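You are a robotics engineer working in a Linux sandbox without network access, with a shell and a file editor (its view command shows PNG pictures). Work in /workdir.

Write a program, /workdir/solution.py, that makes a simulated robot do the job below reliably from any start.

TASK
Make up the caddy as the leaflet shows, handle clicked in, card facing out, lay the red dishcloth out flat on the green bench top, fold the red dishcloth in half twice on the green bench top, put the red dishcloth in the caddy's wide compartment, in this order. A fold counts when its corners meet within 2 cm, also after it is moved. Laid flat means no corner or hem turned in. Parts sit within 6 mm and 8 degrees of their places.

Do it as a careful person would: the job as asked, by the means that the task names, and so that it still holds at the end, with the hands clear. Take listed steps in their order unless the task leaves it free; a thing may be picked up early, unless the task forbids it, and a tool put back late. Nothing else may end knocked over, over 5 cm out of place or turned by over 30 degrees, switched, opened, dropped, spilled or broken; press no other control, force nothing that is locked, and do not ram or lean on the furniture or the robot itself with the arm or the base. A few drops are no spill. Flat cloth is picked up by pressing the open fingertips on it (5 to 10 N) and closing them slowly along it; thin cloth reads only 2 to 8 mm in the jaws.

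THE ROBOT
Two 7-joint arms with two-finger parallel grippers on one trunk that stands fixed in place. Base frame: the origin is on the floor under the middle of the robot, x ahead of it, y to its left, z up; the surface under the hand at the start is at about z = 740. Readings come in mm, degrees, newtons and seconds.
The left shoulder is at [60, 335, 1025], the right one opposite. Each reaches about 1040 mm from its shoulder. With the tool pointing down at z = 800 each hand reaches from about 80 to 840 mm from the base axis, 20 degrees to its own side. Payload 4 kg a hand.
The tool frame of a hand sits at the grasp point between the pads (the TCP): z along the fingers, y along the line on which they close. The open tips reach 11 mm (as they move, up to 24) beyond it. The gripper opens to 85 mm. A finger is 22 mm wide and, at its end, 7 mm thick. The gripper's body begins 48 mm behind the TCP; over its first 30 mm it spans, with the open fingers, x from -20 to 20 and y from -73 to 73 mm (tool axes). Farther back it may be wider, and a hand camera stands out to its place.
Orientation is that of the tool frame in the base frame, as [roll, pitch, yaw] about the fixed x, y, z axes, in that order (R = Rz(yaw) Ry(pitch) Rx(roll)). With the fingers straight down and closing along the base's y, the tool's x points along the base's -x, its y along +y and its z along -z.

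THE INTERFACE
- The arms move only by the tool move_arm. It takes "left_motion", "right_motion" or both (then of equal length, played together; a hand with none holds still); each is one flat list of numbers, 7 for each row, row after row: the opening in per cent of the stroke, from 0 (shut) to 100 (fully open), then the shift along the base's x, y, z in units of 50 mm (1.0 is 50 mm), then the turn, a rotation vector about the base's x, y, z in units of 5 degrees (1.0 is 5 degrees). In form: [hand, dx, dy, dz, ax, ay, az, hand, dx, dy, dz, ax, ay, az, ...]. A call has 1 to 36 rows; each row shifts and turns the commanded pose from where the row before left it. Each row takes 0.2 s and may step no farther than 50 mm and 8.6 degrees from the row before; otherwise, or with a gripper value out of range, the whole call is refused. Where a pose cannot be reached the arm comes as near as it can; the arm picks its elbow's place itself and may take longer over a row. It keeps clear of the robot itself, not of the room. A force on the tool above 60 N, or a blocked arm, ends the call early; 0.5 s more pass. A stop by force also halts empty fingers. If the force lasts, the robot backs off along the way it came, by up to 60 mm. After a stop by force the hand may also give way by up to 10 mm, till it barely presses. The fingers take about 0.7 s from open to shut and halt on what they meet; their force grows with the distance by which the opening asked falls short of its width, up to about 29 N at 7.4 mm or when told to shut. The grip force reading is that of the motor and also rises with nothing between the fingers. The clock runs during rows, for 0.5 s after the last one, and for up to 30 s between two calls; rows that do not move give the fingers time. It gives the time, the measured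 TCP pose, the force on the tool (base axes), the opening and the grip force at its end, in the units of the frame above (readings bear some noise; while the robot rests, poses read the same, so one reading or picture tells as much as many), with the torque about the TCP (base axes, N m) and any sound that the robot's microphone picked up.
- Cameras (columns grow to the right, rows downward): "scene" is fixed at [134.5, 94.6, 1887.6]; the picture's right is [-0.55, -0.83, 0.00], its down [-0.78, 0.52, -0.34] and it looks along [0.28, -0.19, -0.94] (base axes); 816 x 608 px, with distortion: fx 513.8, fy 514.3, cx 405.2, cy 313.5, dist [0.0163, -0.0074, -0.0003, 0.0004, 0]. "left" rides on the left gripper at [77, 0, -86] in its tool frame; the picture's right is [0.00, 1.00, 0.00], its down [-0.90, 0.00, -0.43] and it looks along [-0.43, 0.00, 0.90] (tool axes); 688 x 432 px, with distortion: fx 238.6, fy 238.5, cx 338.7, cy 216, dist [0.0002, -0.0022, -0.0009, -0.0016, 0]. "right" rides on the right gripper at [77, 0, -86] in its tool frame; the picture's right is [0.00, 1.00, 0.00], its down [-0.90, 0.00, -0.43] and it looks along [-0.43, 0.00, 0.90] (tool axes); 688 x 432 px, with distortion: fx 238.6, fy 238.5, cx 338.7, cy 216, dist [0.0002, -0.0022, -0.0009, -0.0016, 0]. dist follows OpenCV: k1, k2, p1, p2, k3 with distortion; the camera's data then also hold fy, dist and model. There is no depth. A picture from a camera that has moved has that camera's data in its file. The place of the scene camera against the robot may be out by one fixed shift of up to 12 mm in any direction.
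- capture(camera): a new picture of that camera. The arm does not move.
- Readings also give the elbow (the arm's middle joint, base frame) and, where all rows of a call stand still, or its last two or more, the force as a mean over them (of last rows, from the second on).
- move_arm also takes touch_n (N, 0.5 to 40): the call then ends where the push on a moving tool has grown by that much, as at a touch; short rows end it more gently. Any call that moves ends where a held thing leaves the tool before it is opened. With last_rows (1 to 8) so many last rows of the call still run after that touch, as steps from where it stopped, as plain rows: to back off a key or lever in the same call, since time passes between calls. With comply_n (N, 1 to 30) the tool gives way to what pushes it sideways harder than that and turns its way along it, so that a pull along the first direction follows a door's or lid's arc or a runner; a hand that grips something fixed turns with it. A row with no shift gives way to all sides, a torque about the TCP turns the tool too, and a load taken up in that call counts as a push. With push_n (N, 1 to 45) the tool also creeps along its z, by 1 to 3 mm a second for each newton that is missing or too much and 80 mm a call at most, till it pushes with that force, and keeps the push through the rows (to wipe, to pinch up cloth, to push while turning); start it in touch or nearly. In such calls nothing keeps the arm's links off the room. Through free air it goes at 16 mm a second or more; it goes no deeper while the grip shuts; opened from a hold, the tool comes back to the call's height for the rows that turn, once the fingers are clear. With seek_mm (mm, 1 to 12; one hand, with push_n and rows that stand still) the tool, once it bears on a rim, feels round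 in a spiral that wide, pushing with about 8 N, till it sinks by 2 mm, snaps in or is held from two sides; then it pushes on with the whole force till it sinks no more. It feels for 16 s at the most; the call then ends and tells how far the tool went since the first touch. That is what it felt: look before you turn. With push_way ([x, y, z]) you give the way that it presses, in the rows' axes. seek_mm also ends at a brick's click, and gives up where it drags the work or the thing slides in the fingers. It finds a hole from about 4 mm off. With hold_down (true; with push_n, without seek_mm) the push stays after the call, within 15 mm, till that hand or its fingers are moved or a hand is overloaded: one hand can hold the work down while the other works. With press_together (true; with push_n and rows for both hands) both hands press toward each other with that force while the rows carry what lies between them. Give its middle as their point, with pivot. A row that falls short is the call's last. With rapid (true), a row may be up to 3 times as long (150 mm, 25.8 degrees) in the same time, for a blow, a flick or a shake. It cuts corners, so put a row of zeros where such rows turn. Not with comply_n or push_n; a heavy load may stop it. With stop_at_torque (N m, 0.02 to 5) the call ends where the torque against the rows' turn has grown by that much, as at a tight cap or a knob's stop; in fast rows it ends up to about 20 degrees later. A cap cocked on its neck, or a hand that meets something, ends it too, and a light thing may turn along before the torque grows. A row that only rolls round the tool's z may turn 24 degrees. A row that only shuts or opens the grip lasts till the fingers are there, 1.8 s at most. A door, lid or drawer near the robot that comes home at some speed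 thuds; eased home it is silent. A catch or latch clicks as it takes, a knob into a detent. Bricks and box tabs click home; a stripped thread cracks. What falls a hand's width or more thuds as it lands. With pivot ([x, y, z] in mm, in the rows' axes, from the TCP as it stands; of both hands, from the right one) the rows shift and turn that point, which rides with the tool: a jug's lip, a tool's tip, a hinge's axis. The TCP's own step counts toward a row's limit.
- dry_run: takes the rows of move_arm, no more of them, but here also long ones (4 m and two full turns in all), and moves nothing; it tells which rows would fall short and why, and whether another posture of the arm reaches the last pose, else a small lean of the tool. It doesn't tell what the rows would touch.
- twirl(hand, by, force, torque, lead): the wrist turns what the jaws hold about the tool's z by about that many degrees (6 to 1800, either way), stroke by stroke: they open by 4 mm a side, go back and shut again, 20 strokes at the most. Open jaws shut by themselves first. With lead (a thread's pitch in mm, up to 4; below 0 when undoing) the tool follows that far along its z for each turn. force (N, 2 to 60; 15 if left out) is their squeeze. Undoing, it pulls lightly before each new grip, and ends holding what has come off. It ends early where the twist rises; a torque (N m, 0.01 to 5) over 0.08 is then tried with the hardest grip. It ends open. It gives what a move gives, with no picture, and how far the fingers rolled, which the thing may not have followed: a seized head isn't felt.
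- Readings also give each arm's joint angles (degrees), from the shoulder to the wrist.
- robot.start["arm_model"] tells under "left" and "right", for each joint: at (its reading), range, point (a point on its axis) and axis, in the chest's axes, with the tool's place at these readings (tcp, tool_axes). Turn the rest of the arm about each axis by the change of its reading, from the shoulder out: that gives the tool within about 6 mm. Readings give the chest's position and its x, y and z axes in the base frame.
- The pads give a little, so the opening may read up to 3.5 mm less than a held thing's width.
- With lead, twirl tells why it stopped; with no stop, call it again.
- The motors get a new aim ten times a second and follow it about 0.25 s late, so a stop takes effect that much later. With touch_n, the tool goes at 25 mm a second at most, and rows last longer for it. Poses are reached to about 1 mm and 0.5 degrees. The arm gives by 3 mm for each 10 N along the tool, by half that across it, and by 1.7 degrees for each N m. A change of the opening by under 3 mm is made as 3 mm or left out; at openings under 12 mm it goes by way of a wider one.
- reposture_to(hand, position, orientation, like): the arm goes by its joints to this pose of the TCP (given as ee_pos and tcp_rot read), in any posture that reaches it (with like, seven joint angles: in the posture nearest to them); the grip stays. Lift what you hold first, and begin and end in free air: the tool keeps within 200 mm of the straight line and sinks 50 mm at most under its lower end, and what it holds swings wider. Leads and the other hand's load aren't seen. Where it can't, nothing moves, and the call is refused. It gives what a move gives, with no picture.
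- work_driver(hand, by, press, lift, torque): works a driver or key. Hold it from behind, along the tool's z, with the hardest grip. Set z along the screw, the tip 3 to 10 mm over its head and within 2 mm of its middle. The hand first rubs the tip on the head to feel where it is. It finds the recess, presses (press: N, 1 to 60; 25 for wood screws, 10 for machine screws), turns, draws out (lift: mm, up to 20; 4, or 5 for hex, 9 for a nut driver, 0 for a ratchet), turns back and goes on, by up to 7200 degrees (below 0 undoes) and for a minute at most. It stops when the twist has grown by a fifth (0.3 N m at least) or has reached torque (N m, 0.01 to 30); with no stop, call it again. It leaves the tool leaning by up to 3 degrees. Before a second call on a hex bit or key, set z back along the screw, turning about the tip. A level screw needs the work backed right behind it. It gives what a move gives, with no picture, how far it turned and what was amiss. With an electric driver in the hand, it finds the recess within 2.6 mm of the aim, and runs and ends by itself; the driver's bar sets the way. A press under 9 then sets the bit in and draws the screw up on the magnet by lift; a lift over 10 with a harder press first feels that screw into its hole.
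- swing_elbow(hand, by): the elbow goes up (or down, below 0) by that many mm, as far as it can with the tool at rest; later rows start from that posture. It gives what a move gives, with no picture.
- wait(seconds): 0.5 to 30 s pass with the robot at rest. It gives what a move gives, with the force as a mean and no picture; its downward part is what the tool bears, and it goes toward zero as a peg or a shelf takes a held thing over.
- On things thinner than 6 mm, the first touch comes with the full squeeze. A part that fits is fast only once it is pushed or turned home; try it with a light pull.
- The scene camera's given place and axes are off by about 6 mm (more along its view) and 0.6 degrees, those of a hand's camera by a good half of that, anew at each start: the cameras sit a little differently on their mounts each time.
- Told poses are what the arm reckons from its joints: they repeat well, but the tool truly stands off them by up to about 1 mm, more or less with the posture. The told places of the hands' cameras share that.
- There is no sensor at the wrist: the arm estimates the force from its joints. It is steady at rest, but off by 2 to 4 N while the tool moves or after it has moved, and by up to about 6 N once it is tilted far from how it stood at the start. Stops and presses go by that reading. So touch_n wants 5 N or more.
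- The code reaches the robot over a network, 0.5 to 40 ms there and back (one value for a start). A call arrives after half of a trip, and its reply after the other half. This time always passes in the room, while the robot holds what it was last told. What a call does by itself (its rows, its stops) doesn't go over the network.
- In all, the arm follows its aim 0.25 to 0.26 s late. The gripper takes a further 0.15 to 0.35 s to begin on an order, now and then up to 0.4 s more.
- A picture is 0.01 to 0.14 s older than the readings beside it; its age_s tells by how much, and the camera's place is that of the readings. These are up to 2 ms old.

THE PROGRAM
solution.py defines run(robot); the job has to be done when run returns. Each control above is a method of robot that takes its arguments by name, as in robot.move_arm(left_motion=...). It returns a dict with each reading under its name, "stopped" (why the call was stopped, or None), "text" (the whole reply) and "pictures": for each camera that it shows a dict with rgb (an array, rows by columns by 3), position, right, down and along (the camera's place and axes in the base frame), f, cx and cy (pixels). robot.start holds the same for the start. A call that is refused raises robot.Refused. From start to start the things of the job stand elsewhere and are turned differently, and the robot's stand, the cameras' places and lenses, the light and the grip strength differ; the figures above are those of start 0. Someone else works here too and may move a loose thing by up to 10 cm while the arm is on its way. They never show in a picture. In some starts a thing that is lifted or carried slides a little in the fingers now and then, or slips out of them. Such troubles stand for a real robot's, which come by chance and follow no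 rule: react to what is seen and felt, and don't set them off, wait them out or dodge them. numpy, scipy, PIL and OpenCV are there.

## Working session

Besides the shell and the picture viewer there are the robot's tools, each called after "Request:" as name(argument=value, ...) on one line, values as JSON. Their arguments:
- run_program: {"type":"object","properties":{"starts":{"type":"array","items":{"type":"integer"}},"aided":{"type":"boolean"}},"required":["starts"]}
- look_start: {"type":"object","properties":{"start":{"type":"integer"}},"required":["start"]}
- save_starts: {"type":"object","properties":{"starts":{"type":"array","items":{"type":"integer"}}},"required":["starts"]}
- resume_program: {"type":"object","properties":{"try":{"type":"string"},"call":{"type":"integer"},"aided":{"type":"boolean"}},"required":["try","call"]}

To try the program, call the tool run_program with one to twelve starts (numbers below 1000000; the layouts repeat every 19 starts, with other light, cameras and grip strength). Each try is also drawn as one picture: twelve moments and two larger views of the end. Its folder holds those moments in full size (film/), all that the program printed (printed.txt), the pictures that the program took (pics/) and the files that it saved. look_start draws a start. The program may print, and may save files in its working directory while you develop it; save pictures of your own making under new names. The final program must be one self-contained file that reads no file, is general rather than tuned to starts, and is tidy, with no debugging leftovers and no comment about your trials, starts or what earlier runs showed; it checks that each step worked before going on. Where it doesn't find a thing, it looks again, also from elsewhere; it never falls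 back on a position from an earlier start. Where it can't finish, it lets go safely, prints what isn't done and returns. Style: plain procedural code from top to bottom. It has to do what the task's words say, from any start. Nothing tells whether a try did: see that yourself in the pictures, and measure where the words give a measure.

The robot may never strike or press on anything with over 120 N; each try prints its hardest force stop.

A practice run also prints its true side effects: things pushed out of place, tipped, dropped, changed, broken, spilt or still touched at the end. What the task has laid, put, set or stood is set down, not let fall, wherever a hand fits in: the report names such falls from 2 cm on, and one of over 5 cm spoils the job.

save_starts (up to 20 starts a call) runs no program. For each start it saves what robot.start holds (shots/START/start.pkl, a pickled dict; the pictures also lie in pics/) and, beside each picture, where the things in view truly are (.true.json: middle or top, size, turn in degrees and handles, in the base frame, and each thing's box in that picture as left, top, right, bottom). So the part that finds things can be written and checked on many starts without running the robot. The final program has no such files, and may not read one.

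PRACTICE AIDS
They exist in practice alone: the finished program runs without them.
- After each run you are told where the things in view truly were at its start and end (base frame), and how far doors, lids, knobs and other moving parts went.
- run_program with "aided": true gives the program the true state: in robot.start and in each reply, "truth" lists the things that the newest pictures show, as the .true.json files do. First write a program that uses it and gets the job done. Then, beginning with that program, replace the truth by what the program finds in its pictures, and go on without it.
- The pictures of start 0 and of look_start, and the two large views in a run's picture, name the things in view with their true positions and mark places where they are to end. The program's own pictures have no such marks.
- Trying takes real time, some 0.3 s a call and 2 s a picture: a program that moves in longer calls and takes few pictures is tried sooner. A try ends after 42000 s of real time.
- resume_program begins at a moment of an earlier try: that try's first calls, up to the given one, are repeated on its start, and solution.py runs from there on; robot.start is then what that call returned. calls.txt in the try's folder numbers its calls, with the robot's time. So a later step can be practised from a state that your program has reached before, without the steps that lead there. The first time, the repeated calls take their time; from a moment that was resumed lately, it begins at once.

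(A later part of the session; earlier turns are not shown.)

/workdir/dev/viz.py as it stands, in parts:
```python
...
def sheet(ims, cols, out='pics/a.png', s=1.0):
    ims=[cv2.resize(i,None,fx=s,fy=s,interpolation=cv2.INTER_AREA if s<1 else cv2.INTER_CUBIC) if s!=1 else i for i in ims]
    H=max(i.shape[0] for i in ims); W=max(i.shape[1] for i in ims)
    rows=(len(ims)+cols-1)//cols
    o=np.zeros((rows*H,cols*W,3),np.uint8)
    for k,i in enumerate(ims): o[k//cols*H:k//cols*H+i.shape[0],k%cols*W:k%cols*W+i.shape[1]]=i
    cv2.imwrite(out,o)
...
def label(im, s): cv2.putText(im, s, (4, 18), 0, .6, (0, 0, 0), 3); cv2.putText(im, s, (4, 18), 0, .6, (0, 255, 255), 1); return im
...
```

Request:
run_program(starts=[0,1,2,8,12,16,17,5], aided=true)

```text
start 0: the program ran to its end; ended at 325 s after 196 calls; force stops 0; side effects: none; picture: runs/023_start0/film.png
truly, at the start (base frame, mm): teal caddy middle [429.0, -233.0, 760.0], turned -129.0 degrees; white caddy insert middle [435.0, 285.0, 771.0], turned -4.0 degrees; dish gel bottle middle [341.0, 364.0, 810.0], turned -94.0 degrees; scouring powder tub middle [336.0, 293.0, 796.0], turned -94.0 degrees; pot brush middle [330.0, 221.0, 790.0], turned -94.0 degrees; combo price card middle [273.0, 348.0, 773.0], turned -94.0 degrees; green scouring pad middle [263.0, 236.0, 771.0], turned -94.0 degrees; teal caddy handle middle [500.0, 280.0, 811.0], turned -4.0 degrees; red dishcloth middle [490.0, -12.0, 760.0], its own corners [[465.0, 60.0, 741.0], [405.0, -28.0, 786.0], [488.0, -119.0, 772.0], [592.0, 7.0, 741.0]], 28% lying open; green bench top top [620.0, -35.0, 740.0], turned 90.0 degrees; caddy's wide compartment top [389.0, -264.0, 744.0], turned -129.0 degrees; caddy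 parts tray middle [386.0, 289.0, 755.0], turned -94.0 degrees; caddy leaflet middle [772.0, -89.0, 873.0], turned -80.0 degrees; yellow t-shirt middle [748.0, 360.0, 772.0], its own corners (two of the hem, then the upper outer ends) [[669.0, 355.0, 741.0], [741.0, 363.0, 741.0], [797.0, 261.0, 741.0], [693.0, 437.0, 741.0]], the middle of its top edge [832.0, 337.0, 745.0], 20% lying open
truly, at the end (base frame, mm): teal caddy middle [387.0, -288.0, 760.0], turned -90.0 degrees; white caddy insert middle [386.0, -180.0, 774.0], turned -90.0 degrees; dish gel bottle middle [342.0, 364.0, 810.0], turned -95.0 degrees; scouring powder tub middle [336.0, 293.0, 796.0], turned -95.0 degrees; pot brush middle [330.0, 221.0, 790.0], turned -95.0 degrees; combo price card middle [273.0, 348.0, 773.0], turned -95.0 degrees; green scouring pad middle [263.0, 236.0, 771.0], turned -95.0 degrees; teal caddy handle middle [500.0, 280.0, 811.0], turned -5.0 degrees; red dishcloth middle [489.0, -15.0, 758.0], its own corners [[465.0, 60.0, 741.0], [391.0, -68.0, 742.0], [466.0, -127.0, 741.0], [592.0, 7.0, 741.0]], 33% lying open; green bench top top [620.0, -35.0, 740.0], turned 90.0 degrees; caddy's wide compartment top [376.0, -338.0, 744.0], turned -90.0 degrees; caddy parts tray middle [386.0, 289.0, 755.0], turned -95.0 degrees; yellow t-shirt middle [748.0, 360.0, 772.0], its own corners (two of the hem, then the upper outer ends) [[669.0, 355.0, 741.0], [741.0, 363.0, 741.0], [797.0, 261.0, 741.0], [693.0, 437.0, 741.0]], the middle of its top edge [832.0, 337.0, 745.0], 20% lying open
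EXC ); take("scene")
                     ~~~~~~~~~~~~~^^
  File "solution.py", line 717, in make_up_caddy
    install(name)
    ~~~~~~~^^^^^^
  File "solution.py", line 700, in install
    raise Trouble(f"the {name} does not go into its place")
<run_path>.Trouble: the handle does not go into its place

start 1: the program ran to its end; ended at 273 s after 160 calls; force stops 0; side effects: none; picture: runs/023_start1/film.png
truly, at the start (base frame, mm): teal caddy middle [415.0, -329.0, 760.0], turned -100.0 degrees; white caddy insert middle [430.0, 270.0, 771.0], turned 0.0 degrees; dish gel bottle middle [329.0, 342.0, 810.0], turned -90.0 degrees; scouring powder tub middle [330.0, 270.0, 796.0], turned -90.0 degrees; pot brush middle [330.0, 198.0, 790.0], turned -90.0 degrees; combo price card middle [262.0, 320.0, 773.0], turned -90.0 degrees; green scouring pad middle [262.0, 208.0, 771.0], turned -90.0 degrees; teal caddy handle middle [495.0, 271.0, 811.0], turned 0.0 degrees; red dishcloth middle [467.0, 36.0, 757.0], its own corners [[432.0, 108.0, 742.0], [371.0, -2.0, 750.0], [437.0, -30.0, 765.0], [591.0, 84.0, 741.0]], 32% lying open; green bench top top [620.0, -35.0, 740.0], turned 90.0 degrees; caddy's wide compartment top [395.0, -377.0, 744.0], turned -100.0 degrees; caddy leaflet middle [739.0, -46.0, 873.0], turned -105.0 degrees; caddy parts tray middle [380.0, 270.0, 755.0], turned -90.0 degrees
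truly, at the end (base frame, mm): teal caddy middle [342.0, -221.0, 760.0], turned -90.0 degrees; white caddy insert middle [331.0, -115.0, 769.0], turned -90.0 degrees; dish gel bottle middle [329.0, 342.0, 810.0], turned -90.0 degrees; scouring powder tub middle [330.0, 270.0, 796.0], turned -90.0 degrees; pot brush middle [330.0, 198.0, 790.0], turned -90.0 degrees; combo price card middle [262.0, 320.0, 773.0], turned -90.0 degrees; green scouring pad middle [262.0, 208.0, 771.0], turned -90.0 degrees; teal caddy handle middle [494.0, 258.0, 824.0], turned 0.0 degrees; red dishcloth middle [467.0, 36.0, 757.0], its own corners [[432.0, 108.0, 742.0], [371.0, -2.0, 750.0], [437.0, -30.0, 765.0], [591.0, 84.0, 741.0]], 32% lying open; green bench top top [620.0, -35.0, 740.0], turned 90.0 degrees; caddy's wide compartment top [331.0, -271.0, 744.0], turned -90.0 degrees; caddy parts tray middle [380.0, 270.0, 755.0], turned -90.0 degrees; yellow t-shirt middle [748.0, 360.0, 772.0], its own corners (two of the hem, then the upper outer ends) [[669.0, 355.0, 741.0], [741.0, 363.0, 741.0], [797.0, 261.0, 741.0], [693.0, 437.0, 741.0]], the middle of its top edge [832.0, 337.0, 745.0], 20% lying open; caddy leaflet middle [739.0, -46.0, 873.0], turned -105.0 degrees
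EXC ); take("scene")
                     ~~~~~~~~~~~~~^^
  File "solution.py", line 717, in make_up_caddy
    install(name)
    ~~~~~~~^^^^^^
  File "solution.py", line 700, in install
    raise Trouble(f"the {name} does not go into its place")
<run_path>.Trouble: the handle does not go into its place

start 2: the program ran to its end; ended at 265 s after 145 calls; force stops 0; side effects: none; picture: runs/023_start2/film.png
truly, at the start (base frame, mm): teal caddy middle [476.0, -231.0, 760.0], turned 64.0 degrees; white caddy insert middle [504.0, 369.0, 771.0], turned -7.0 degrees; dish gel bottle middle [414.0, 452.0, 810.0], turned -97.0 degrees; scouring powder tub middle [405.0, 381.0, 796.0], turned -97.0 degrees; pot brush middle [396.0, 309.0, 790.0], turned -97.0 degrees; combo price card middle [344.0, 439.0, 773.0], turned -97.0 degrees; green scouring pad middle [330.0, 327.0, 771.0], turned -97.0 degrees; teal caddy handle middle [569.0, 361.0, 811.0], turned -7.0 degrees; red dishcloth middle [535.0, 90.0, 758.0], its own corners [[517.0, 162.0, 742.0], [449.0, 34.0, 742.0], [506.0, 12.0, 761.0], [630.0, 117.0, 741.0]], 27% lying open; green bench top top [670.0, 65.0, 740.0], turned 90.0 degrees; caddy's wide compartment top [509.0, -191.0, 744.0], turned 64.0 degrees; caddy parts tray middle [455.0, 375.0, 755.0], turned -97.0 degrees
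truly, at the end (base frame, mm): teal caddy middle [386.0, -174.0, 760.0], turned -88.0 degrees; white caddy insert middle [371.0, -67.0, 769.0], turned -89.0 degrees; dish gel bottle middle [413.0, 452.0, 810.0], turned -97.0 degrees; scouring powder tub middle [405.0, 381.0, 796.0], turned -97.0 degrees; pot brush middle [396.0, 309.0, 790.0], turned -97.0 degrees; combo price card middle [344.0, 439.0, 773.0], turned -97.0 degrees; green scouring pad middle [330.0, 327.0, 771.0], turned -97.0 degrees; teal caddy handle middle [565.0, 329.0, 825.0], turned -7.0 degrees; red dishcloth middle [535.0, 90.0, 758.0], its own corners [[517.0, 162.0, 742.0], [449.0, 34.0, 742.0], [506.0, 12.0, 761.0], [630.0, 117.0, 741.0]], 27% lying open; green bench top top [670.0, 65.0, 740.0], turned 90.0 degrees; caddy's wide compartment top [376.0, -224.0, 744.0], turned -88.0 degrees; caddy parts tray middle [455.0, 375.0, 755.0], turned -97.0 degrees; yellow t-shirt middle [798.0, 460.0, 772.0], its own corners (two of the hem, then the upper outer ends) [[719.0, 455.0, 741.0], [791.0, 463.0, 741.0], [847.0, 361.0, 741.0], [743.0, 537.0, 741.0]], the middle of its top edge [882.0, 437.0, 745.0], 20% lying open; caddy leaflet middle [844.0, 75.0, 873.0], turned -96.0 degrees
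EXC ); take("scene")
                     ~~~~~~~~~~~~~^^
  File "solution.py", line 717, in make_up_caddy
    install(name)
    ~~~~~~~^^^^^^
  File "solution.py", line 700, in install
    raise Trouble(f"the {name} does not go into its place")
<run_path>.Trouble: the handle does not go into its place

start 8: the program ran to its end; ended at 288 s after 178 calls; force stops 0; side effects: none; picture: runs/023_start8/film.png
truly, at the start (base frame, mm): teal caddy middle [556.0, -203.0, 760.0], turned -19.0 degrees; white caddy insert middle [537.0, 458.0, 771.0], turned 3.0 degrees; dish gel bottle middle [434.0, 524.0, 810.0], turned -87.0 degrees; scouring powder tub middle [437.0, 452.0, 796.0], turned -87.0 degrees; pot brush middle [441.0, 381.0, 790.0], turned -87.0 degrees; combo price card middle [368.0, 499.0, 773.0], turned -87.0 degrees; green scouring pad middle [373.0, 387.0, 771.0], turned -87.0 degrees; teal caddy handle middle [602.0, 461.0, 811.0], turned 3.0 degrees; red dishcloth middle [555.0, 116.0, 757.0], its own corners [[515.0, 171.0, 741.0], [501.0, 42.0, 747.0], [553.0, 1.0, 741.0], [657.0, 165.0, 741.0]], 31% lying open; green bench top top [720.0, 115.0, 740.0], turned 90.0 degrees; caddy's wide compartment top [600.0, -230.0, 744.0], turned -19.0 degrees; caddy parts tray middle [487.0, 455.0, 755.0], turned -87.0 degrees
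truly, at the end (base frame, mm): teal caddy middle [483.0, -174.0, 760.0], turned -90.0 degrees; white caddy insert middle [471.0, -66.0, 769.0], turned -89.0 degrees; dish gel bottle middle [434.0, 524.0, 810.0], turned -87.0 degrees; scouring powder tub middle [437.0, 452.0, 796.0], turned -87.0 degrees; pot brush middle [441.0, 381.0, 790.0], turned -87.0 degrees; combo price card middle [368.0, 499.0, 773.0], turned -87.0 degrees; green scouring pad middle [373.0, 387.0, 771.0], turned -87.0 degrees; teal caddy handle middle [602.0, 463.0, 823.0], turned 3.0 degrees; red dishcloth middle [555.0, 116.0, 757.0], its own corners [[515.0, 171.0, 741.0], [501.0, 42.0, 747.0], [553.0, 1.0, 741.0], [657.0, 165.0, 741.0]], 31% lying open; green bench top top [720.0, 115.0, 740.0], turned 90.0 degrees; caddy's wide compartment top [472.0, -224.0, 744.0], turned -90.0 degrees; caddy parts tray middle [487.0, 455.0, 755.0], turned -87.0 degrees; yellow t-shirt middle [848.0, 510.0, 772.0], its own corners (two of the hem, then the upper outer ends) [[769.0, 505.0, 741.0], [841.0, 513.0, 741.0], [897.0, 411.0, 741.0], [793.0, 587.0, 741.0]], the middle of its top edge [932.0, 487.0, 745.0], 20% lying open; trial disinfectant bottle middle [610.0, -805.0, 806.0], turned 40.0 degrees; trial toilet cleaner bottle middle [695.0, -794.0, 815.0], turned -70.0 degrees
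EXC ); take("scene")
                     ~~~~~~~~~~~~~^^
  File "solution.py", line 717, in make_up_caddy
    install(name)
    ~~~~~~~^^^^^^
  File "solution.py", line 700, in install
    raise Trouble(f"the {name} does not go into its place")
<run_path>.Trouble: the handle does not go into its place

start 12: the program ran to its end; ended at 309 s after 193 calls; force stops 0; side effects: none; picture: runs/023_start12/film.png
truly, at the start (base frame, mm): teal caddy middle [444.0, -85.0, 760.0], turned 73.0 degrees; white caddy insert middle [439.0, 502.0, 771.0], turned 6.0 degrees; dish gel bottle middle [332.0, 563.0, 810.0], turned -84.0 degrees; scouring powder tub middle [340.0, 492.0, 796.0], turned -84.0 degrees; pot brush middle [347.0, 420.0, 790.0], turned -84.0 degrees; combo price card middle [268.0, 535.0, 773.0], turned -84.0 degrees; green scouring pad middle [278.0, 423.0, 771.0], turned -84.0 degrees; teal caddy handle middle [504.0, 509.0, 811.0], turned 6.0 degrees; red dishcloth middle [528.0, 168.0, 758.0], its own corners [[497.0, 221.0, 741.0], [464.0, 87.0, 745.0], [496.0, 63.0, 766.0], [634.0, 224.0, 741.0]], 32% lying open; green bench top top [620.0, 165.0, 740.0], turned 90.0 degrees; caddy's wide compartment top [470.0, -40.0, 744.0], turned 73.0 degrees; caddy leaflet middle [784.0, 92.0, 873.0], turned -94.0 degrees; caddy parts tray middle [389.0, 497.0, 755.0], turned -84.0 degrees
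truly, at the end (base frame, mm): teal caddy middle [383.0, -111.0, 760.0], turned -90.0 degrees; white caddy insert middle [371.0, -4.0, 769.0], turned -90.0 degrees; dish gel bottle middle [333.0, 563.0, 810.0], turned -84.0 degrees; scouring powder tub middle [340.0, 491.0, 796.0], turned -84.0 degrees; pot brush middle [347.0, 420.0, 790.0], turned -84.0 degrees; combo price card middle [267.0, 534.0, 773.0], turned -84.0 degrees; green scouring pad middle [278.0, 423.0, 771.0], turned -84.0 degrees; teal caddy handle middle [504.0, 507.0, 811.0], turned 6.0 degrees; red dishcloth middle [528.0, 168.0, 758.0], its own corners [[497.0, 221.0, 741.0], [464.0, 87.0, 745.0], [496.0, 60.0, 761.0], [634.0, 224.0, 741.0]], 32% lying open; green bench top top [620.0, 165.0, 740.0], turned 90.0 degrees; caddy's wide compartment top [372.0, -161.0, 744.0], turned -90.0 degrees; caddy parts tray middle [390.0, 496.0, 755.0], turned -84.0 degrees; yellow t-shirt middle [748.0, 559.0, 772.0], its own corners (two of the hem, then the upper outer ends) [[669.0, 555.0, 741.0], [741.0, 563.0, 741.0], [797.0, 461.0, 741.0], [693.0, 636.0, 741.0]], the middle of its top edge [832.0, 536.0, 745.0], 20% lying open; trial disinfectant bottle middle [510.0, -755.0, 806.0], turned 40.0 degrees
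EXC ); take("scene")
                     ~~~~~~~~~~~~~^^
  File "solution.py", line 717, in make_up_caddy
    install(name)
    ~~~~~~~^^^^^^
  File "solution.py", line 700, in install
    raise Trouble(f"the {name} does not go into its place")
<run_path>.Trouble: the handle does not go into its place

start 16: the program ran to its end; ended at 252 s after 144 calls; force stops 0; side effects: none; picture: runs/023_start16/film.png
truly, at the start (base frame, mm): teal caddy middle [463.0, -302.0, 760.0], turned 116.0 degrees; white caddy insert middle [448.0, 264.0, 771.0], turned -6.0 degrees; dish gel bottle middle [356.0, 346.0, 810.0], turned -96.0 degrees; scouring powder tub middle [348.0, 274.0, 796.0], turned -96.0 degrees; pot brush middle [341.0, 203.0, 790.0], turned -96.0 degrees; combo price card middle [287.0, 331.0, 773.0], turned -96.0 degrees; green scouring pad middle [274.0, 220.0, 771.0], turned -96.0 degrees; teal caddy handle middle [512.0, 257.0, 811.0], turned -6.0 degrees; red dishcloth middle [478.0, -44.0, 761.0], its own corners [[448.0, 7.0, 742.0], [398.0, -116.0, 769.0], [455.0, -143.0, 782.0], [570.0, 7.0, 741.0]], 30% lying open; green bench top top [620.0, -35.0, 740.0], turned 90.0 degrees; caddy's wide compartment top [451.0, -252.0, 744.0], turned 116.0 degrees; caddy parts tray middle [398.0, 269.0, 755.0], turned -96.0 degrees
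truly, at the end (base frame, mm): teal caddy middle [381.0, -318.0, 760.0], turned -90.0 degrees; white caddy insert middle [370.0, -211.0, 769.0], turned -90.0 degrees; dish gel bottle middle [356.0, 346.0, 810.0], turned -96.0 degrees; scouring powder tub middle [348.0, 274.0, 796.0], turned -96.0 degrees; pot brush middle [341.0, 203.0, 790.0], turned -96.0 degrees; combo price card middle [286.0, 331.0, 773.0], turned -96.0 degrees; green scouring pad middle [274.0, 220.0, 771.0], turned -96.0 degrees; teal caddy handle middle [513.0, 259.0, 823.0], turned -6.0 degrees; red dishcloth middle [479.0, -46.0, 759.0], its own corners [[448.0, 7.0, 742.0], [401.0, -131.0, 750.0], [458.0, -143.0, 741.0], [570.0, 7.0, 741.0]], 32% lying open; green bench top top [620.0, -35.0, 740.0], turned 90.0 degrees; caddy's wide compartment top [369.0, -368.0, 744.0], turned -90.0 degrees; caddy parts tray middle [398.0, 269.0, 755.0], turned -96.0 degrees; yellow t-shirt middle [748.0, 360.0, 772.0], its own corners (two of the hem, then the upper outer ends) [[669.0, 355.0, 741.0], [741.0, 363.0, 741.0], [797.0, 261.0, 741.0], [693.0, 437.0, 741.0]], the middle of its top edge [832.0, 337.0, 745.0], 20% lying open; caddy leaflet middle [815.0, -28.0, 873.0], turned -95.0 degrees
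EXC y", line 717, in make_up_caddy
    install(name)
    ~~~~~~~^^^^^^
  File "solution.py", line 683, in install
    place = locate("left", name, TRAY_Z, place)
  File "solution.py", line 477, in locate
    raise Trouble(f"the {name} is not to be seen")
<run_path>.Trouble: the handle is not to be seen

start 17: the program ran to its end; ended at 384 s after 222 calls; force stops 0; side effects: none; picture: runs/023_start17/film.png
truly, at the start (base frame, mm): teal caddy middle [468.0, -230.0, 760.0], turned 26.0 degrees; white caddy insert middle [454.0, 393.0, 771.0], turned 6.0 degrees; dish gel bottle middle [347.0, 455.0, 810.0], turned -84.0 degrees; scouring powder tub middle [354.0, 383.0, 796.0], turned -84.0 degrees; pot brush middle [361.0, 311.0, 790.0], turned -84.0 degrees; combo price card middle [282.0, 426.0, 773.0], turned -84.0 degrees; green scouring pad middle [293.0, 315.0, 771.0], turned -84.0 degrees; teal caddy handle middle [518.0, 399.0, 811.0], turned 6.0 degrees; red dishcloth middle [444.0, 137.0, 759.0], its own corners [[398.0, 201.0, 741.0], [389.0, 75.0, 761.0], [433.0, 73.0, 778.0], [538.0, 185.0, 741.0]], 29% lying open; green bench top top [620.0, 65.0, 740.0], turned 90.0 degrees; caddy's wide compartment top [518.0, -219.0, 744.0], turned 26.0 degrees; caddy parts tray middle [404.0, 388.0, 755.0], turned -84.0 degrees; caddy leaflet middle [812.0, 9.0, 873.0], turned -80.0 degrees; yellow t-shirt middle [748.0, 460.0, 772.0], its own corners (two of the hem, then the upper outer ends) [[669.0, 455.0, 741.0], [741.0, 463.0, 741.0], [797.0, 361.0, 741.0], [693.0, 537.0, 741.0]], the middle of its top edge [832.0, 437.0, 745.0], 20% lying open
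truly, at the end (base frame, mm): teal caddy middle [390.0, -388.0, 760.0], turned -1.0 degrees; white caddy insert middle [279.0, -395.0, 769.0], turned -1.0 degrees; dish gel bottle middle [270.0, -459.0, 808.0], turned -93.0 degrees; scouring powder tub middle [271.0, -394.0, 794.0], turned -92.0 degrees; pot brush middle [272.0, -332.0, 788.0], turned -97.0 degrees; combo price card middle [437.0, -508.0, 779.0], turned -1.0 degrees; green scouring pad middle [441.0, -280.0, 777.0], turned 0.0 degrees; teal caddy handle middle [332.0, -399.0, 809.0], turned -1.0 degrees; red dishcloth middle [444.0, 137.0, 759.0], its own corners [[398.0, 201.0, 741.0], [389.0, 75.0, 761.0], [433.0, 73.0, 778.0], [538.0, 185.0, 741.0]], 29% lying open; green bench top top [620.0, 65.0, 740.0], turned 90.0 degrees; caddy's wide compartment top [440.0, -400.0, 744.0], turned -1.0 degrees; caddy parts tray middle [405.0, 388.0, 755.0], turned -84.0 degrees; yellow t-shirt middle [748.0, 460.0, 772.0], its own corners (two of the hem, then the upper outer ends) [[669.0, 455.0, 741.0], [741.0, 463.0, 741.0], [797.0, 361.0, 741.0], [693.0, 537.0, 741.0]], the middle of its top edge [832.0, 437.0, 745.0], 20% lying open

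start 5: the program ran to its end; ended at 308 s after 177 calls; force stops 0; side effects: none; picture: runs/023_start5/film.png
truly, at the start (base frame, mm): teal caddy middle [413.0, -153.0, 760.0], turned 89.0 degrees; white caddy insert middle [446.0, 411.0, 771.0], turned 11.0 degrees; dish gel bottle middle [334.0, 462.0, 810.0], turned -79.0 degrees; scouring powder tub middle [347.0, 392.0, 796.0], turned -79.0 degrees; pot brush middle [361.0, 321.0, 790.0], turned -79.0 degrees; combo price card middle [272.0, 428.0, 773.0], turned -79.0 degrees; green scouring pad middle [293.0, 318.0, 771.0], turned -79.0 degrees; teal caddy handle middle [509.0, 423.0, 811.0], turned 11.0 degrees; red dishcloth middle [446.0, 72.0, 761.0], its own corners [[406.0, 126.0, 741.0], [374.0, 4.0, 766.0], [418.0, -4.0, 782.0], [532.0, 109.0, 741.0]], 28% lying open; green bench top top [620.0, 65.0, 740.0], turned 90.0 degrees; caddy's wide compartment top [426.0, -103.0, 744.0], turned 89.0 degrees; caddy leaflet middle [743.0, 17.0, 873.0], turned -107.0 degrees; caddy parts tray middle [396.0, 401.0, 755.0], turned -79.0 degrees
truly, at the end (base frame, mm): teal caddy middle [380.0, -158.0, 760.0], turned 0.0 degrees; white caddy insert middle [272.0, -167.0, 769.0], turned 0.0 degrees; dish gel bottle middle [266.0, -230.0, 808.0], turned -90.0 degrees; scouring powder tub middle [266.0, -167.0, 794.0], turned -94.0 degrees; pot brush middle [266.0, -103.0, 788.0], turned -85.0 degrees; combo price card middle [429.0, -278.0, 779.0], turned 0.0 degrees; green scouring pad middle [293.0, 318.0, 771.0], turned -79.0 degrees; teal caddy handle middle [322.0, -169.0, 809.0], turned 0.0 degrees; red dishcloth middle [445.0, 73.0, 759.0], its own corners [[406.0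, 126.0, 741.0], [394.0, -14.0, 741.0], [416.0, 3.0, 775.0], [532.0, 109.0, 741.0]], 29% lying open; green bench top top [620.0, 65.0, 740.0], turned 90.0 degrees; caddy's wide compartment top [430.0, -169.0, 744.0], turned 0.0 degrees; caddy parts tray middle [397.0, 402.0, 755.0], turned -79.0 degrees; yellow t-shirt middle [748.0, 460.0, 772.0], its own corners (two of the hem, then the upper outer ends) [[669.0, 455.0, 741.0], [741.0, 463.0, 741.0], [797.0, 361.0, 741.0], [693.0, 537.0, 741.0]], the middle of its top edge [832.0, 437.0, 745.0], 20% lying open; caddy leaflet middle [743.0, 17.0, 873.0], turned -107.0 degrees
solution.py:764: RuntimeWarning: Mean of empty slice.
  middle = points.mean(0)
  ret = um.true_divide(
EXC ^^^^^^^^^^^^^^^^^^^^^^^^^^^^^^^^^^^^^^^^^
  File "solution.py", line 765, in fit_line
    return middle, np.linalg.svd(points - middle, full_matrices=False)[2][0]
                   ~~~~~~~~~~~~~~~~~~~~~~~~~~~~~~~~~~~~~~~~~~~~~~~~~~~~~~^^^
IndexError: index 0 is out of bounds for axis 0 with size 0
```

```bash
cd /workdir; cut -c1-170 runs/023_start17/log.txt | grep -v STOP | sed 's/array//g' | head -90
```

```text
[4 17.4] spot insert [458.7 390.8   5.8] 0.81 [ 4.7 -2.2 -0.2]
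[6 23.4] spot caddy [ 474.2 -241.3   26.3] 1.00 [ 1.1 -0.6  0.3]
[6 23.4] bench 226 -537
[16 38.8] calibrate right [ 472.4 -241.    26. ] 1.00 [ 0.   0.6  1.1 -0.2 -0.2  0.2] [-0.6 -0.4 -0. ]
[16 38.8] heap [338.  56.] [559. 236.]
[18 41.6] spot caddy [ 472.4 -241.1   26. ] 1.00 [-0.7 -0.5  0. ]
[21 48.2] caddy grip 15.1 [-0.8 -0.4 -1.9 -0.   0.1  0. ]
[29 62.3] spot caddy [ 375.3 -122.7  -90.1] 0.99 [-0.5  0.3 -0.1]
[31 64.4] heap [341.  50.] [559. 231.]
[42 83.8] calibrate left [ 376.6 -122.4  -90.2] 1.00 [-2.8 -0.2  8.6 -0.4 -0.1  0.2] [ 0.8  0.6 -0.2]
[42 83.8] ===== insert
[44 87.2] spot insert [454.1 393.1   5.7] 1.00 [ 0.1  0.1 -0.3]
[47 94.1] grip insert 50.0 [-0.  -0.2  0.4 -0.2  0.4  0.2]
[51 100.0] spot caddy [ 376.6 -122.2  -90.2] 0.99 [ 0.8  0.8 -0.2]
[54 108.9] seat insert [ 0.3 -0.1  0.2 -0.2  0.2 -0.1] [-0.5  1.7  3.4] (([-109. ,    1.2,    0. ]), 0, [744.0, 794.0])
[59 114.6] spot insert [378.  -13.1 -90.2] 1.00 [ 1.  -0.1 -0.2]
[59 114.6] home insert lean 15 True (([-110. ,    1.2,    0. ]), 0, [744.0, 794.0])
[59 114.6] ===== handle
[61 120.7] spot handle [520.6 387.8   5.7] 0.82 [  2.6 -11.2  -0.3]
[64 126.2] grip handle 6.0 [-0.2 -0.1  0.2 -0.1  0.   0. ]
[68 132.3] spot caddy [ 376.4 -122.   -90.2] 0.99 [ 0.6  1.  -0.2]
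[71 137.0] seat handle [-1.  -0.2 35.8 -0.   0.3  0.1] [ 1.3 -0.2  1.1] (([-59. ,  12.2,   0. ]), 0, [779.0, 910.0])
[74 140.6] seat handle [ 0.2 -2.1 36.1 -0.   0.1 -0. ] [1.1 0.1 0.2] (([-57. ,  13.2,   0. ]), 0, [780.0, 910.0])
[77 143.8] seat handle [ 0.1  1.3 36.2 -0.   0.   0. ] [-0.9  1.4  0.9] (([-61. ,  12.2,   0. ]), 0, [780.0, 910.0])
[80 147.2] seat handle [-0.2 -3.9 35.5 -0.1  0.5 -0. ] [1.7 0.5 0.2] (([-56. ,  13.2,   0. ]), 1, [778.0, 910.0])
[83 150.7] seat handle [ 0.6  1.9 36.3 -0.1  0.   0.4] [0.9 0.7 0. ] (([-62. ,  13.2,   0. ]), 1, [780.0, 910.0])
[91 162.7] spot handle [518.9 400.4   5.7] 0.86 [ 0.9  0.4 -0.3]
[94 168.3] grip handle 5.6 [ 0.  -0.3  0.2  0.1 -0.   0.3]
[98 174.3] spot caddy [ 376.6 -122.   -90.1] 0.99 [ 0.9  1.  -0.1]
[101 181.3] seat handle [ 0.3 -0.5  3.9 -0.  -0.4 -0.4] [0.  0.9 0.4] (([-59. ,   1.2,   0. ]), 1, [744.0, 876.0])
[102 182.9] push [376.6 -64.6 874.6 179.8   0.1  -0.3] [-0.6  1.7 -1.1] True
[107 187.2] spot handle [375.4 -64.8 -90.4] 0.95 [-0.6  0.2 -0.4]
[107 187.2] home handle lean 0 True (([-58. ,   0.2,   0. ]), 0, [744.0, 874.0])
[107 187.2] ===== brush
[109 190.3] spot brush [362.  311.3   5.9] 0.75 [ 1.   0.3 89.9]
[112 196.3] grip brush 31.3 [-0.  -0.1  0.6  0.1  0.   0. ]
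[116 202.1] spot insert [377.5 -13.1 -90.2] 1.00 [ 0.5 -0.1 -0.2]
[119 209.0] seat brush [-0.2  0.6 -0.4 -0.1 -0.3 -0.1] [0.5 1.5 0.1] (([-117. ,   65.2,  -96. ]), 0, [744.0, 832.0])
[124 213.8] spot brush [441.9  -6.5 -90.2] 1.00 [ 0.9 -0.5 95.8]
[124 213.8] home brush lean 0 True (([-117. ,   65.2,  -96. ]), 0, [744.0, 832.0])
[124 213.8] ===== tub
[126 217.5] spot tub [355.  382.8   6. ] 1.00 [ 1.  -0.2 90. ]
[129 223.5] grip tub 47.3 [-0.5  0.2  6.  -0.1  0.4  0. ]
[133 229.4] spot insert [377.7 -13.  -90.2] 0.96 [ 0.7 -0.  -0.2]
[136 236.1] seat tub [-0.4  0.4  6.2  0.   0.   0.1] [-0.6  0.9 -1.3] (([-117. ,    1.2,  -90. ]), 0, [744.0, 844.0])
[141 240.6] spot tub [377.5  -6.4 -91. ] 1.00 [ 0.5 -0.4 88. ]
[141 240.6] home tub lean 0 True (([-117. ,    1.2,  -89. ]), 0, [744.0, 844.0])
[141 240.6] ===== bottle
[143 244.3] spot bottle [347.9 454.6   6. ] 1.00 [ 0.9 -0.4 90. ]
[146 249.4] grip bottle 24.0 [-1.1 -0.3  0.4  0.1 -0.1 -0. ]
[150 255.4] spot insert [377.6 -12.9 -90.1] 0.78 [ 0.6  0.1 -0.1]
[153 264.0] seat bottle [ 0.5 -0.   0.2  0.  -0.4  0.1] [0.5 1.7 0.7] (([-116. ,  -61.8,  -90. ]), 0, [744.0, 873.0])
[158 268.3] spot bottle [313.5  -6.9 -90.1] 1.00 [ 0.5  0.1 89.9]
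[158 268.3] home bottle lean 0 True (([-116. ,  -62.8,  -90. ]), 0, [744.0, 873.0])
[158 268.3] ===== card
[160 271.4] spot card [282.9 426.8 -84.3] 1.00 [ 0.9  0.8 -0.3]
[163 276.8] grip card 0.9 [-0.5 -0.4  0.6  0.  -0.1  0.1]
[167 283.9] spot caddy [ 376.2 -122.1  -90.1] 0.78 [ 0.5  0.9 -0.1]
[170 293.3] seat card [-0.1 -0.4  0.9  0.1 -0.2 -0. ] [-0.1  1.2  0.4] (([  49. , -107.8,    0. ]), 0, [752.0, 807.0])
[175 299.3] spot card [ 267.5 -172.   -90. ] 1.00 [ 0.5  1.  -0. ]
[175 299.3] home card lean 0 True (([  50. , -108.8,    0. ]), 0, [752.0, 807.0])
[178 306.9] spot caddy [ 375.1 -122.8  -90.1] 0.79 [-0.7  0.2 -0.1]
[181 314.4] caddy grip 72.1 [-0.8  0.9 -1.9  0.4 -0.2  0.1]
[188 326.3] spot caddy [ 373.6 -128.6   -0.1] 0.79 [-2.4 -0.4 -0.1]
[190 330.2] heap [343.  51.] [558. 231.]
[191 333.8] ===== pad
[193 336.6] spot pad [294.7 314.7 -84.4] 1.00 [ 1.7 -0.3 -0.4]
[196 342.4] grip pad 62.1 [-0.5 -0.7  0.2 -0.   0.3 -0.1]
[200 348.3] spot caddy [ 375.1 -128.1   -0.2] 0.70 [-0.9  0.1 -0.2]
[203 354.8] seat pad [ 1.   0.1  6.7  0.1  0.2 -0.1] [0.1 0.2 0.3] (([ 51. , 121.2,   0. ]), 3, [752.0, 803.0])
[208 359.1] spot pad [424.6  -4.9  -0.3] 0.75 [-0.4  1.1 -0.3]
[208 359.1] home pad lean 0 True (([ 49. , 122.2,   0. ]), 0, [752.0, 802.0])
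[211 367.2] spot caddy [ 373.6 -128.6   -0.1] 0.77 [-2.4 -0.3 -0.1]
[214 373.7] caddy grip 72.1 [-0.2 -1.   0.   0.2  0.3  0. ]
[221 384.1] spot caddy [ 388.5 -400.    -0.8] 0.79 [-1.4 -0.7  0.2]
[222 384.1] end insert (([-111. ,    2.4,    0. ]), 0, [744.0, 794.0])
[222 384.1] end handle (([-57.9,  -0.7,   0. ]), 0, [744.0, 874.0])
[222 384.1] end brush (([-119.1,   65.2,  -96. ]), 0, [744.0, 832.0])
[222 384.1] end tub (([-119. ,    3.2,  -91. ]), 0, [744.0, 844.0])
[222 384.1] end bottle (([-118.8,  -61.8,  -92. ]), 0, [744.0, 873.0])
[222 384.1] end card (([  49. , -107.8,    0. ]), 3, [752.0, 807.0])
[222 384.1] end pad (([ 49. , 120.2,   1. ]), 0, [752.0, 802.0])
```

```bash
cd /workdir; for s in 0 1 2 8 12 16; do echo "## $s"; cut -c1-150 runs/023_start$s/log.txt | sed 's/array//g' | grep -v "STOP" | awk '/calibrate left/{f=1} f' | head -14; done
```

```text
## 0
[41 80.7] calibrate left [ 375.4 -288.   -90. ] 1.00 [ 0.5  3.  -6.6  0.1 -0.3 -0.1] [-0.3 -0.   0. ]
[41 80.7] ===== insert
[43 84.4] spot insert [434.6 284.4  -4.7] 0.99 [-0.4 -0.6 -0.7]
[46 91.0] grip insert 49.9 [-0.8  0.2  0.3 -0.  -0.1  0. ]
[50 97.1] spot caddy [ 381.8 -287.6  -90.1] 0.62 [ 6.1  0.4 -0.1]
[53 104.0] seat insert [ 1.4 -0.7 35.1 -0.   0.4 -0. ] [-1.2  1.6  0.6] (([-106. ,    8.2,    0. ]), 1, [778.0, 830.0])
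[61 118.5] spot insert [436.2 284.   -4.5] 1.00 [-0.8 -0.  -0.5]
[64 124.7] grip insert 49.9 [-1.   0.7  0.1  0.  -0.1 -0.1]
[68 130.6] spot caddy [ 386.7 -287.6  -90.1] 0.61 [11.   0.4 -0.1]
[71 139.2] seat insert [-0.5 -0.4  8.7  0.2  0.6  0. ] [ 0.7 -1.2  1. ] (([-107. ,   11.2,    0. ]), 1, [751.0, 804.0])
[76 143.9] spot insert [ 385.4 -180.4  -90.3] 0.84 [-0.6  0.6 -0.3]
[76 143.9] home insert lean 15 True (([-107. ,   10.2,    0. ]), 3, [744.0, 804.0])
[76 143.9] ===== handle
[78 149.6] spot handle [501.9 301.6  -4.7] 0.86 [ 1.9 21.6 -0.7]
## 1
[41 76.5] calibrate left [ 362.  -221.7  -90.3] 1.00 [-0.2  0.3 -4.1 -0.1  0.  -0.4] [-0.3 -0.7 -0.3]
[41 76.5] ===== insert
[43 79.8] spot insert [429.4 269.5   0.2] 1.00 [-0.6 -0.5  0.2]
[46 86.1] grip insert 49.9 [-0.   0.2  0.2  0.2  0.  -0.1]
[50 92.0] spot caddy [ 361.7 -221.6  -90.3] 1.00 [-0.6 -0.6 -0.3]
[53 100.9] seat insert [ 1.  -0.6  0.4 -0.1 -0.  -0.2] [-1.4  1.6  5.9] (([-106. ,    0.8,    0. ]), 0, [744.0, 794.0])
[58 106.1] spot insert [ 362.7 -115.5  -90.5] 1.00 [-0.3 -0.5 -0.5]
[58 106.1] home insert lean 15 True (([-106. ,    0.8,    0. ]), 0, [744.0, 794.0])
[58 106.1] ===== handle
[60 112.0] spot handle [494.6 292.7   0.1] 0.86 [-0.4 21.7  0.1]
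[63 117.9] grip handle 6.1 [ 0.3  0.3 -0.1  0.4  0.   0. ]
[67 123.8] spot caddy [ 362.3 -221.8  -90.4] 1.00 [ 0.  -0.8 -0.4]
[70 129.0] seat handle [ 0.4  0.9 29.8 -0.3 -0.1  0. ] [ 2.  -1.5 -3.3] (([-59. , -23.8,  -1. ]), 9, [760.0, 916.0])
[73 133.1] seat handle [-0.1 -1.8 25.7  0.3 -0.3  0.1] [ 0.7 -0.3  0.5] (([-57. , -24.8,   0. ]), 9, [755.0, 914.0])
## 2
[42 86.3] calibrate left [ 423.5 -180.2  -89.6] 1.00 [-0.2 -1.4 -2.8 -0.2  0.2  0. ] [-0.2 -0.2  0.4]
[42 86.3] ===== insert
[44 89.8] spot insert [504.6 368.5  -6.9] 1.00 [ 0.6 -0.5  0.1]
[47 96.2] grip insert 50.0 [-0.1 -0.4  0.5  0.   0.2 -0.2]
[51 102.1] spot caddy [ 423.3 -180.5  -89.6] 1.00 [-0.4 -0.5  0.4]
[54 111.4] seat insert [ 0.8 -0.2  0.7 -0.1 -0.  -0. ] [-1.6  2.1 -0.2] (([-107. ,   -0.8,    0. ]), 0, [744.0, 794.0])
[59 116.8] spot insert [423.4 -73.3 -89.9] 1.00 [ 0.4 -0.3  0.1]
[59 116.8] home insert lean 15 True (([-107. ,   -0.8,    0. ]), 0, [744.0, 794.0])
[59 116.8] ===== handle
[61 122.4] spot handle [572.  383.4  -6.9] 0.86 [ 3.  22.4  0.1]
[64 128.1] grip handle 5.9 [-0.   0.9 -0.1  0.2 -0.4 -0.2]
[68 134.4] spot caddy [ 423.3 -180.1  -89.6] 1.00 [-0.5 -0.1  0.4]
[71 140.4] seat handle [-0.7 -0.  18.6  0.1 -0.1  0.1] [-0.7  0.9  0.3] (([-58.2,  -4.8,   0. ]), 12, [744.0, 910.0])
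[72 142.2] push [ 422.  -121.9  890.5  180.6    0.2    0.1] [ 0.8  1.2 -0.9] False
## 8
[41 80.4] calibrate left [ 471.6 -173.   -89.8] 1.00 [ 0.5  0.7 -4.   0.  -0.1 -0.1] [-0.2 -0.   0.2]
[41 80.4] ===== insert
[43 84.2] spot insert [537.  457.4   2.9] 1.00 [-0.  -0.6 -0.1]
[46 90.7] grip insert 49.9 [ 0.1  0.6 -0.3 -0.   0.2  0. ]
[50 97.0] spot caddy [ 471.6 -173.2  -89.7] 1.00 [-0.2 -0.2  0.3]
[53 105.7] seat insert [ 0.6  0.3 -0.1  0.2  0.2 -0.1] [2.7 0.1 4.1] (([-108. ,    0.2,    0. ]), 0, [744.0, 795.0])
[58 110.7] spot insert [471.9 -65.5 -89.5] 1.00 [-0.1  0.5  0.5]
[58 110.7] home insert lean 15 True (([-107. ,    0.2,    0. ]), 0, [744.0, 794.0])
[58 110.7] ===== handle
[60 116.5] spot handle [601.  482.8   2.9] 0.86 [-1.  21.8 -0.1]
[63 122.2] grip handle 5.5 [-0.2  0.6  0.1 -0.   0.2  0. ]
[67 128.8] spot caddy [ 471.5 -172.9  -89.8] 1.00 [-0.3  0.1  0.2]
[70 133.3] seat handle [-0.5 -0.5 35.7 -0.   0.  -0.2] [ 0.8 -1.2 -0.7] (([-58. , -23.8,   0. ]), 0, [779.0, 910.0])
[73 136.8] seat handle [-0.2 -1.6 34.8 -0.  -0.3 -0. ] [ 3.7  1.1 -1.9] (([-57. , -24.8,   0. ]), 1, [777.0, 911.0])
## 12
[56 100.3] calibrate left [ 371.5 -114.5  -90.3] 1.00 [ 3.   3.9  7.1 -0.4 -0.1  0.2] [-0.3 -0.5 -0.3]
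[56 100.3] ===== insert
[58 104.1] spot insert [438.8 501.3   5.9] 1.00 [-0.2 -0.7 -0.1]
[61 110.5] grip insert 50.0 [-0.5 -0.  -0.1 -0.1  0.2 -0.1]
[65 116.9] spot caddy [ 371.5 -114.5  -90.3] 1.00 [-0.3 -0.5 -0.3]
[68 125.7] seat insert [ 0.2  0.2  0.   0.1 -0.1  0.3] [1.1 0.1 2.4] (([-107. ,    0.2,    0. ]), 0, [744.0, 795.0])
[73 130.6] spot insert [372.2  -7.3 -90.2] 1.00 [ 0.2 -0.3 -0.2]
[73 130.6] home insert lean 15 True (([-107. ,    0.2,    0. ]), 0, [744.0, 794.0])
[73 130.6] ===== handle
[75 136.6] spot handle [501.6 530.    5.7] 0.73 [-2.4 21.  -0.3]
[78 141.9] grip handle 5.6 [-1.  -0.2  0.5  0.2  0.1  0.2]
[82 148.4] spot caddy [ 371.5 -114.3  -90.3] 0.99 [-0.2 -0.3 -0.3]
[85 153.2] seat handle [ 0.4  0.1 34.6 -0.1 -0.2  0. ] [0.4 1.8 0.8] (([-58. , -21.8,   0. ]), 1, [777.0, 910.0])
[88 157.0] seat handle [ 0.4 -1.9 34.2  0.5 -0.5  0.1] [-0.5  1.7  0.5] (([-56. , -21.8,   0. ]), 1, [776.0, 910.0])
## 16
[42 90.5] calibrate left [ 368.1 -316.6  -90.5] 1.00 [-0.   2.3 -4.8  0.1 -0.3  0.2] [-0.6  0.4 -0.5]
[42 90.5] ===== insert
[44 94.2] spot insert [446.5 263.9  -6.1] 0.98 [-1.5 -0.1 -0.1]
[47 100.3] grip insert 50.0 [-1.2  0.3 -0.6 -0.1 -0.  -0.1]
[49 102.4] SLIPPED (([-579. ,   86.2,   84. ]), 0, [746.0, 796.0])
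[51 104.3] spot insert [453.8 261.2  -6.1] 0.96 [-1.2 -0.8 -0.1]
[54 110.9] grip insert 50.0 [-1.   0.7 -0.9  0.1  0.1  0.2]
[58 117.8] spot caddy [ 371.7 -316.4  -90.6] 0.55 [ 3.   0.6 -0.6]
[61 124.7] seat insert [ 1.3 -0.6 34.5 -0.3  0.5 -0.2] [ 1.2 -0.1  2.1] (([-106. ,    5.2,   -1. ]), 0, [779.0, 830.0])
[69 139.0] spot insert [453.9 260.4  -6.5] 0.98 [-1.1  0.4 -0.5]
[72 145.7] grip insert 50.0 [-0.9  0.4  0.2 -0.  -0.2  0. ]
[76 151.9] spot caddy [ 368.3 -316.3  -90.5] 0.78 [-0.5  0.7 -0.5]
[79 158.9] seat insert [-0.2 -0.1 34.6 -0.1  0.3  0.1] [-0.2  1.1  0.8] (([-107. ,   -0.2,    0. ]), 0, [778.0, 829.0])
[87 172.1] spot insert [455.7 258.4  -6.2] 0.98 [-1.3 -0.6 -0.2]
```

```bash
cd /workdir; cat > dev/pm.py <<'E'
"""pm.py cols scale run:n[:crop] ..."""
import sys; sys.path.insert(0,'/workdir')
from dev.viz import *
ims=[]
for a in sys.argv[3:]:
    run,ns=a.split(':')[:2]; run='runs/'+run.replace('_','_start')
    for n in ns.split(','):
        im=cv2.imread('%s/p%03d.png'%(run,int(n)))
        if len(a.split(':'))>2: x0,y0,x1,y1=map(int,a.split(':')[2].split(',')); im=np.ascontiguousarray(im[y0:y1,x0:x1])
        ims.append(label(im,a.split(':')[0]+' '+n))
sheet(ims,int(sys.argv[1]),s=float(sys.argv[2]))
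E
python dev/pm.py 2 .9 023_1:60 023_12:75 023_0:50,68 023_16:58,76; cut -c1-150 runs/023_start12/log.txt | head -16;  cut -c1-150 runs/023_start1/log.txt | head -9
```

```text
[4 16.5] spot insert [446.  505.7   6.1] 1.00 [7.  3.7 0.1]
[6 22.2] spot caddy [460.9 -83.8  72.9] 0.64 [ 5.8  4.2 -0.1]
[6 22.2] bench 223 -437
[16 37.9] calibrate right [456.6 -85.7  73.1] 0.99 [ 0.8 -0.9  6.  -0.2  0.1 -0.2] [1.4 2.4 0.1]
[16 37.9] heap [447.  87.] [645. 288.]
[18 41.9] spot caddy [456.7 -86.2  73.1] 0.97 [1.5 1.9 0.1]
[21 48.3] caddy grip 15.1 [-0.2 -0.3 -1.6  0.  -0.2  0.3]
[29 63.1] spot caddy [375.1 -91.8 -90.2] 1.00 [ 1.8  1.2 -0.2]
[31 65.2] heap [446.  66.] [628. 270.]
[33 67.3] spot caddy [375.3 -92.  -90.2] 1.00 [ 2.   1.  -0.2]
[36 73.1] caddy grip 15.1 [-0.1 -0.1 -1.6 -0.1  0.2 -0.2]
[43 79.3] spot caddy [ 373.2 -112.9  -90.2] 1.00 [ 1.4  1.1 -0.2]
[45 81.3] heap [446.  67.] [629. 271.]
[56 100.3] calibrate left [ 371.5 -114.5  -90.3] 1.00 [ 3.   3.9  7.1 -0.4 -0.1  0.2] [-0.3 -0.5 -0.3]
[56 100.3] ===== insert
[58 104.1] spot insert [438.8 501.3   5.9] 1.00 [-0.2 -0.7 -0.1]
[4 17.2] spot insert [428.8 270.5  -0.2] 0.99 [-1.2  0.5 -0.2]
[6 23.1] spot caddy [ 399.1 -328.6  -99.3] 1.00 [-4.5 -1.2  0.7]
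[6 23.1] bench 213 -640
[16 38.3] calibrate right [ 404.9 -328.2  -99.7] 1.00 [ 0.2 -0.3 -2.6  0.8 -0.2  0.2] [ 1.2 -0.8  0.3]
[16 38.3] heap [363. -41.] [594. 120.]
[18 41.9] spot caddy [ 404.7 -328.3  -99.6] 1.00 [ 1.  -0.9  0.4]
[21 48.1] caddy grip 15.2 [ 0.  -0.1 -1.2  0.  -0.1  0.1]
[28 55.3] spot caddy [ 363.4 -221.8  -90.2] 1.00 [ 1.1 -0.8 -0.2]
[30 57.4] heap [371. -42.] [605. 118.]
```

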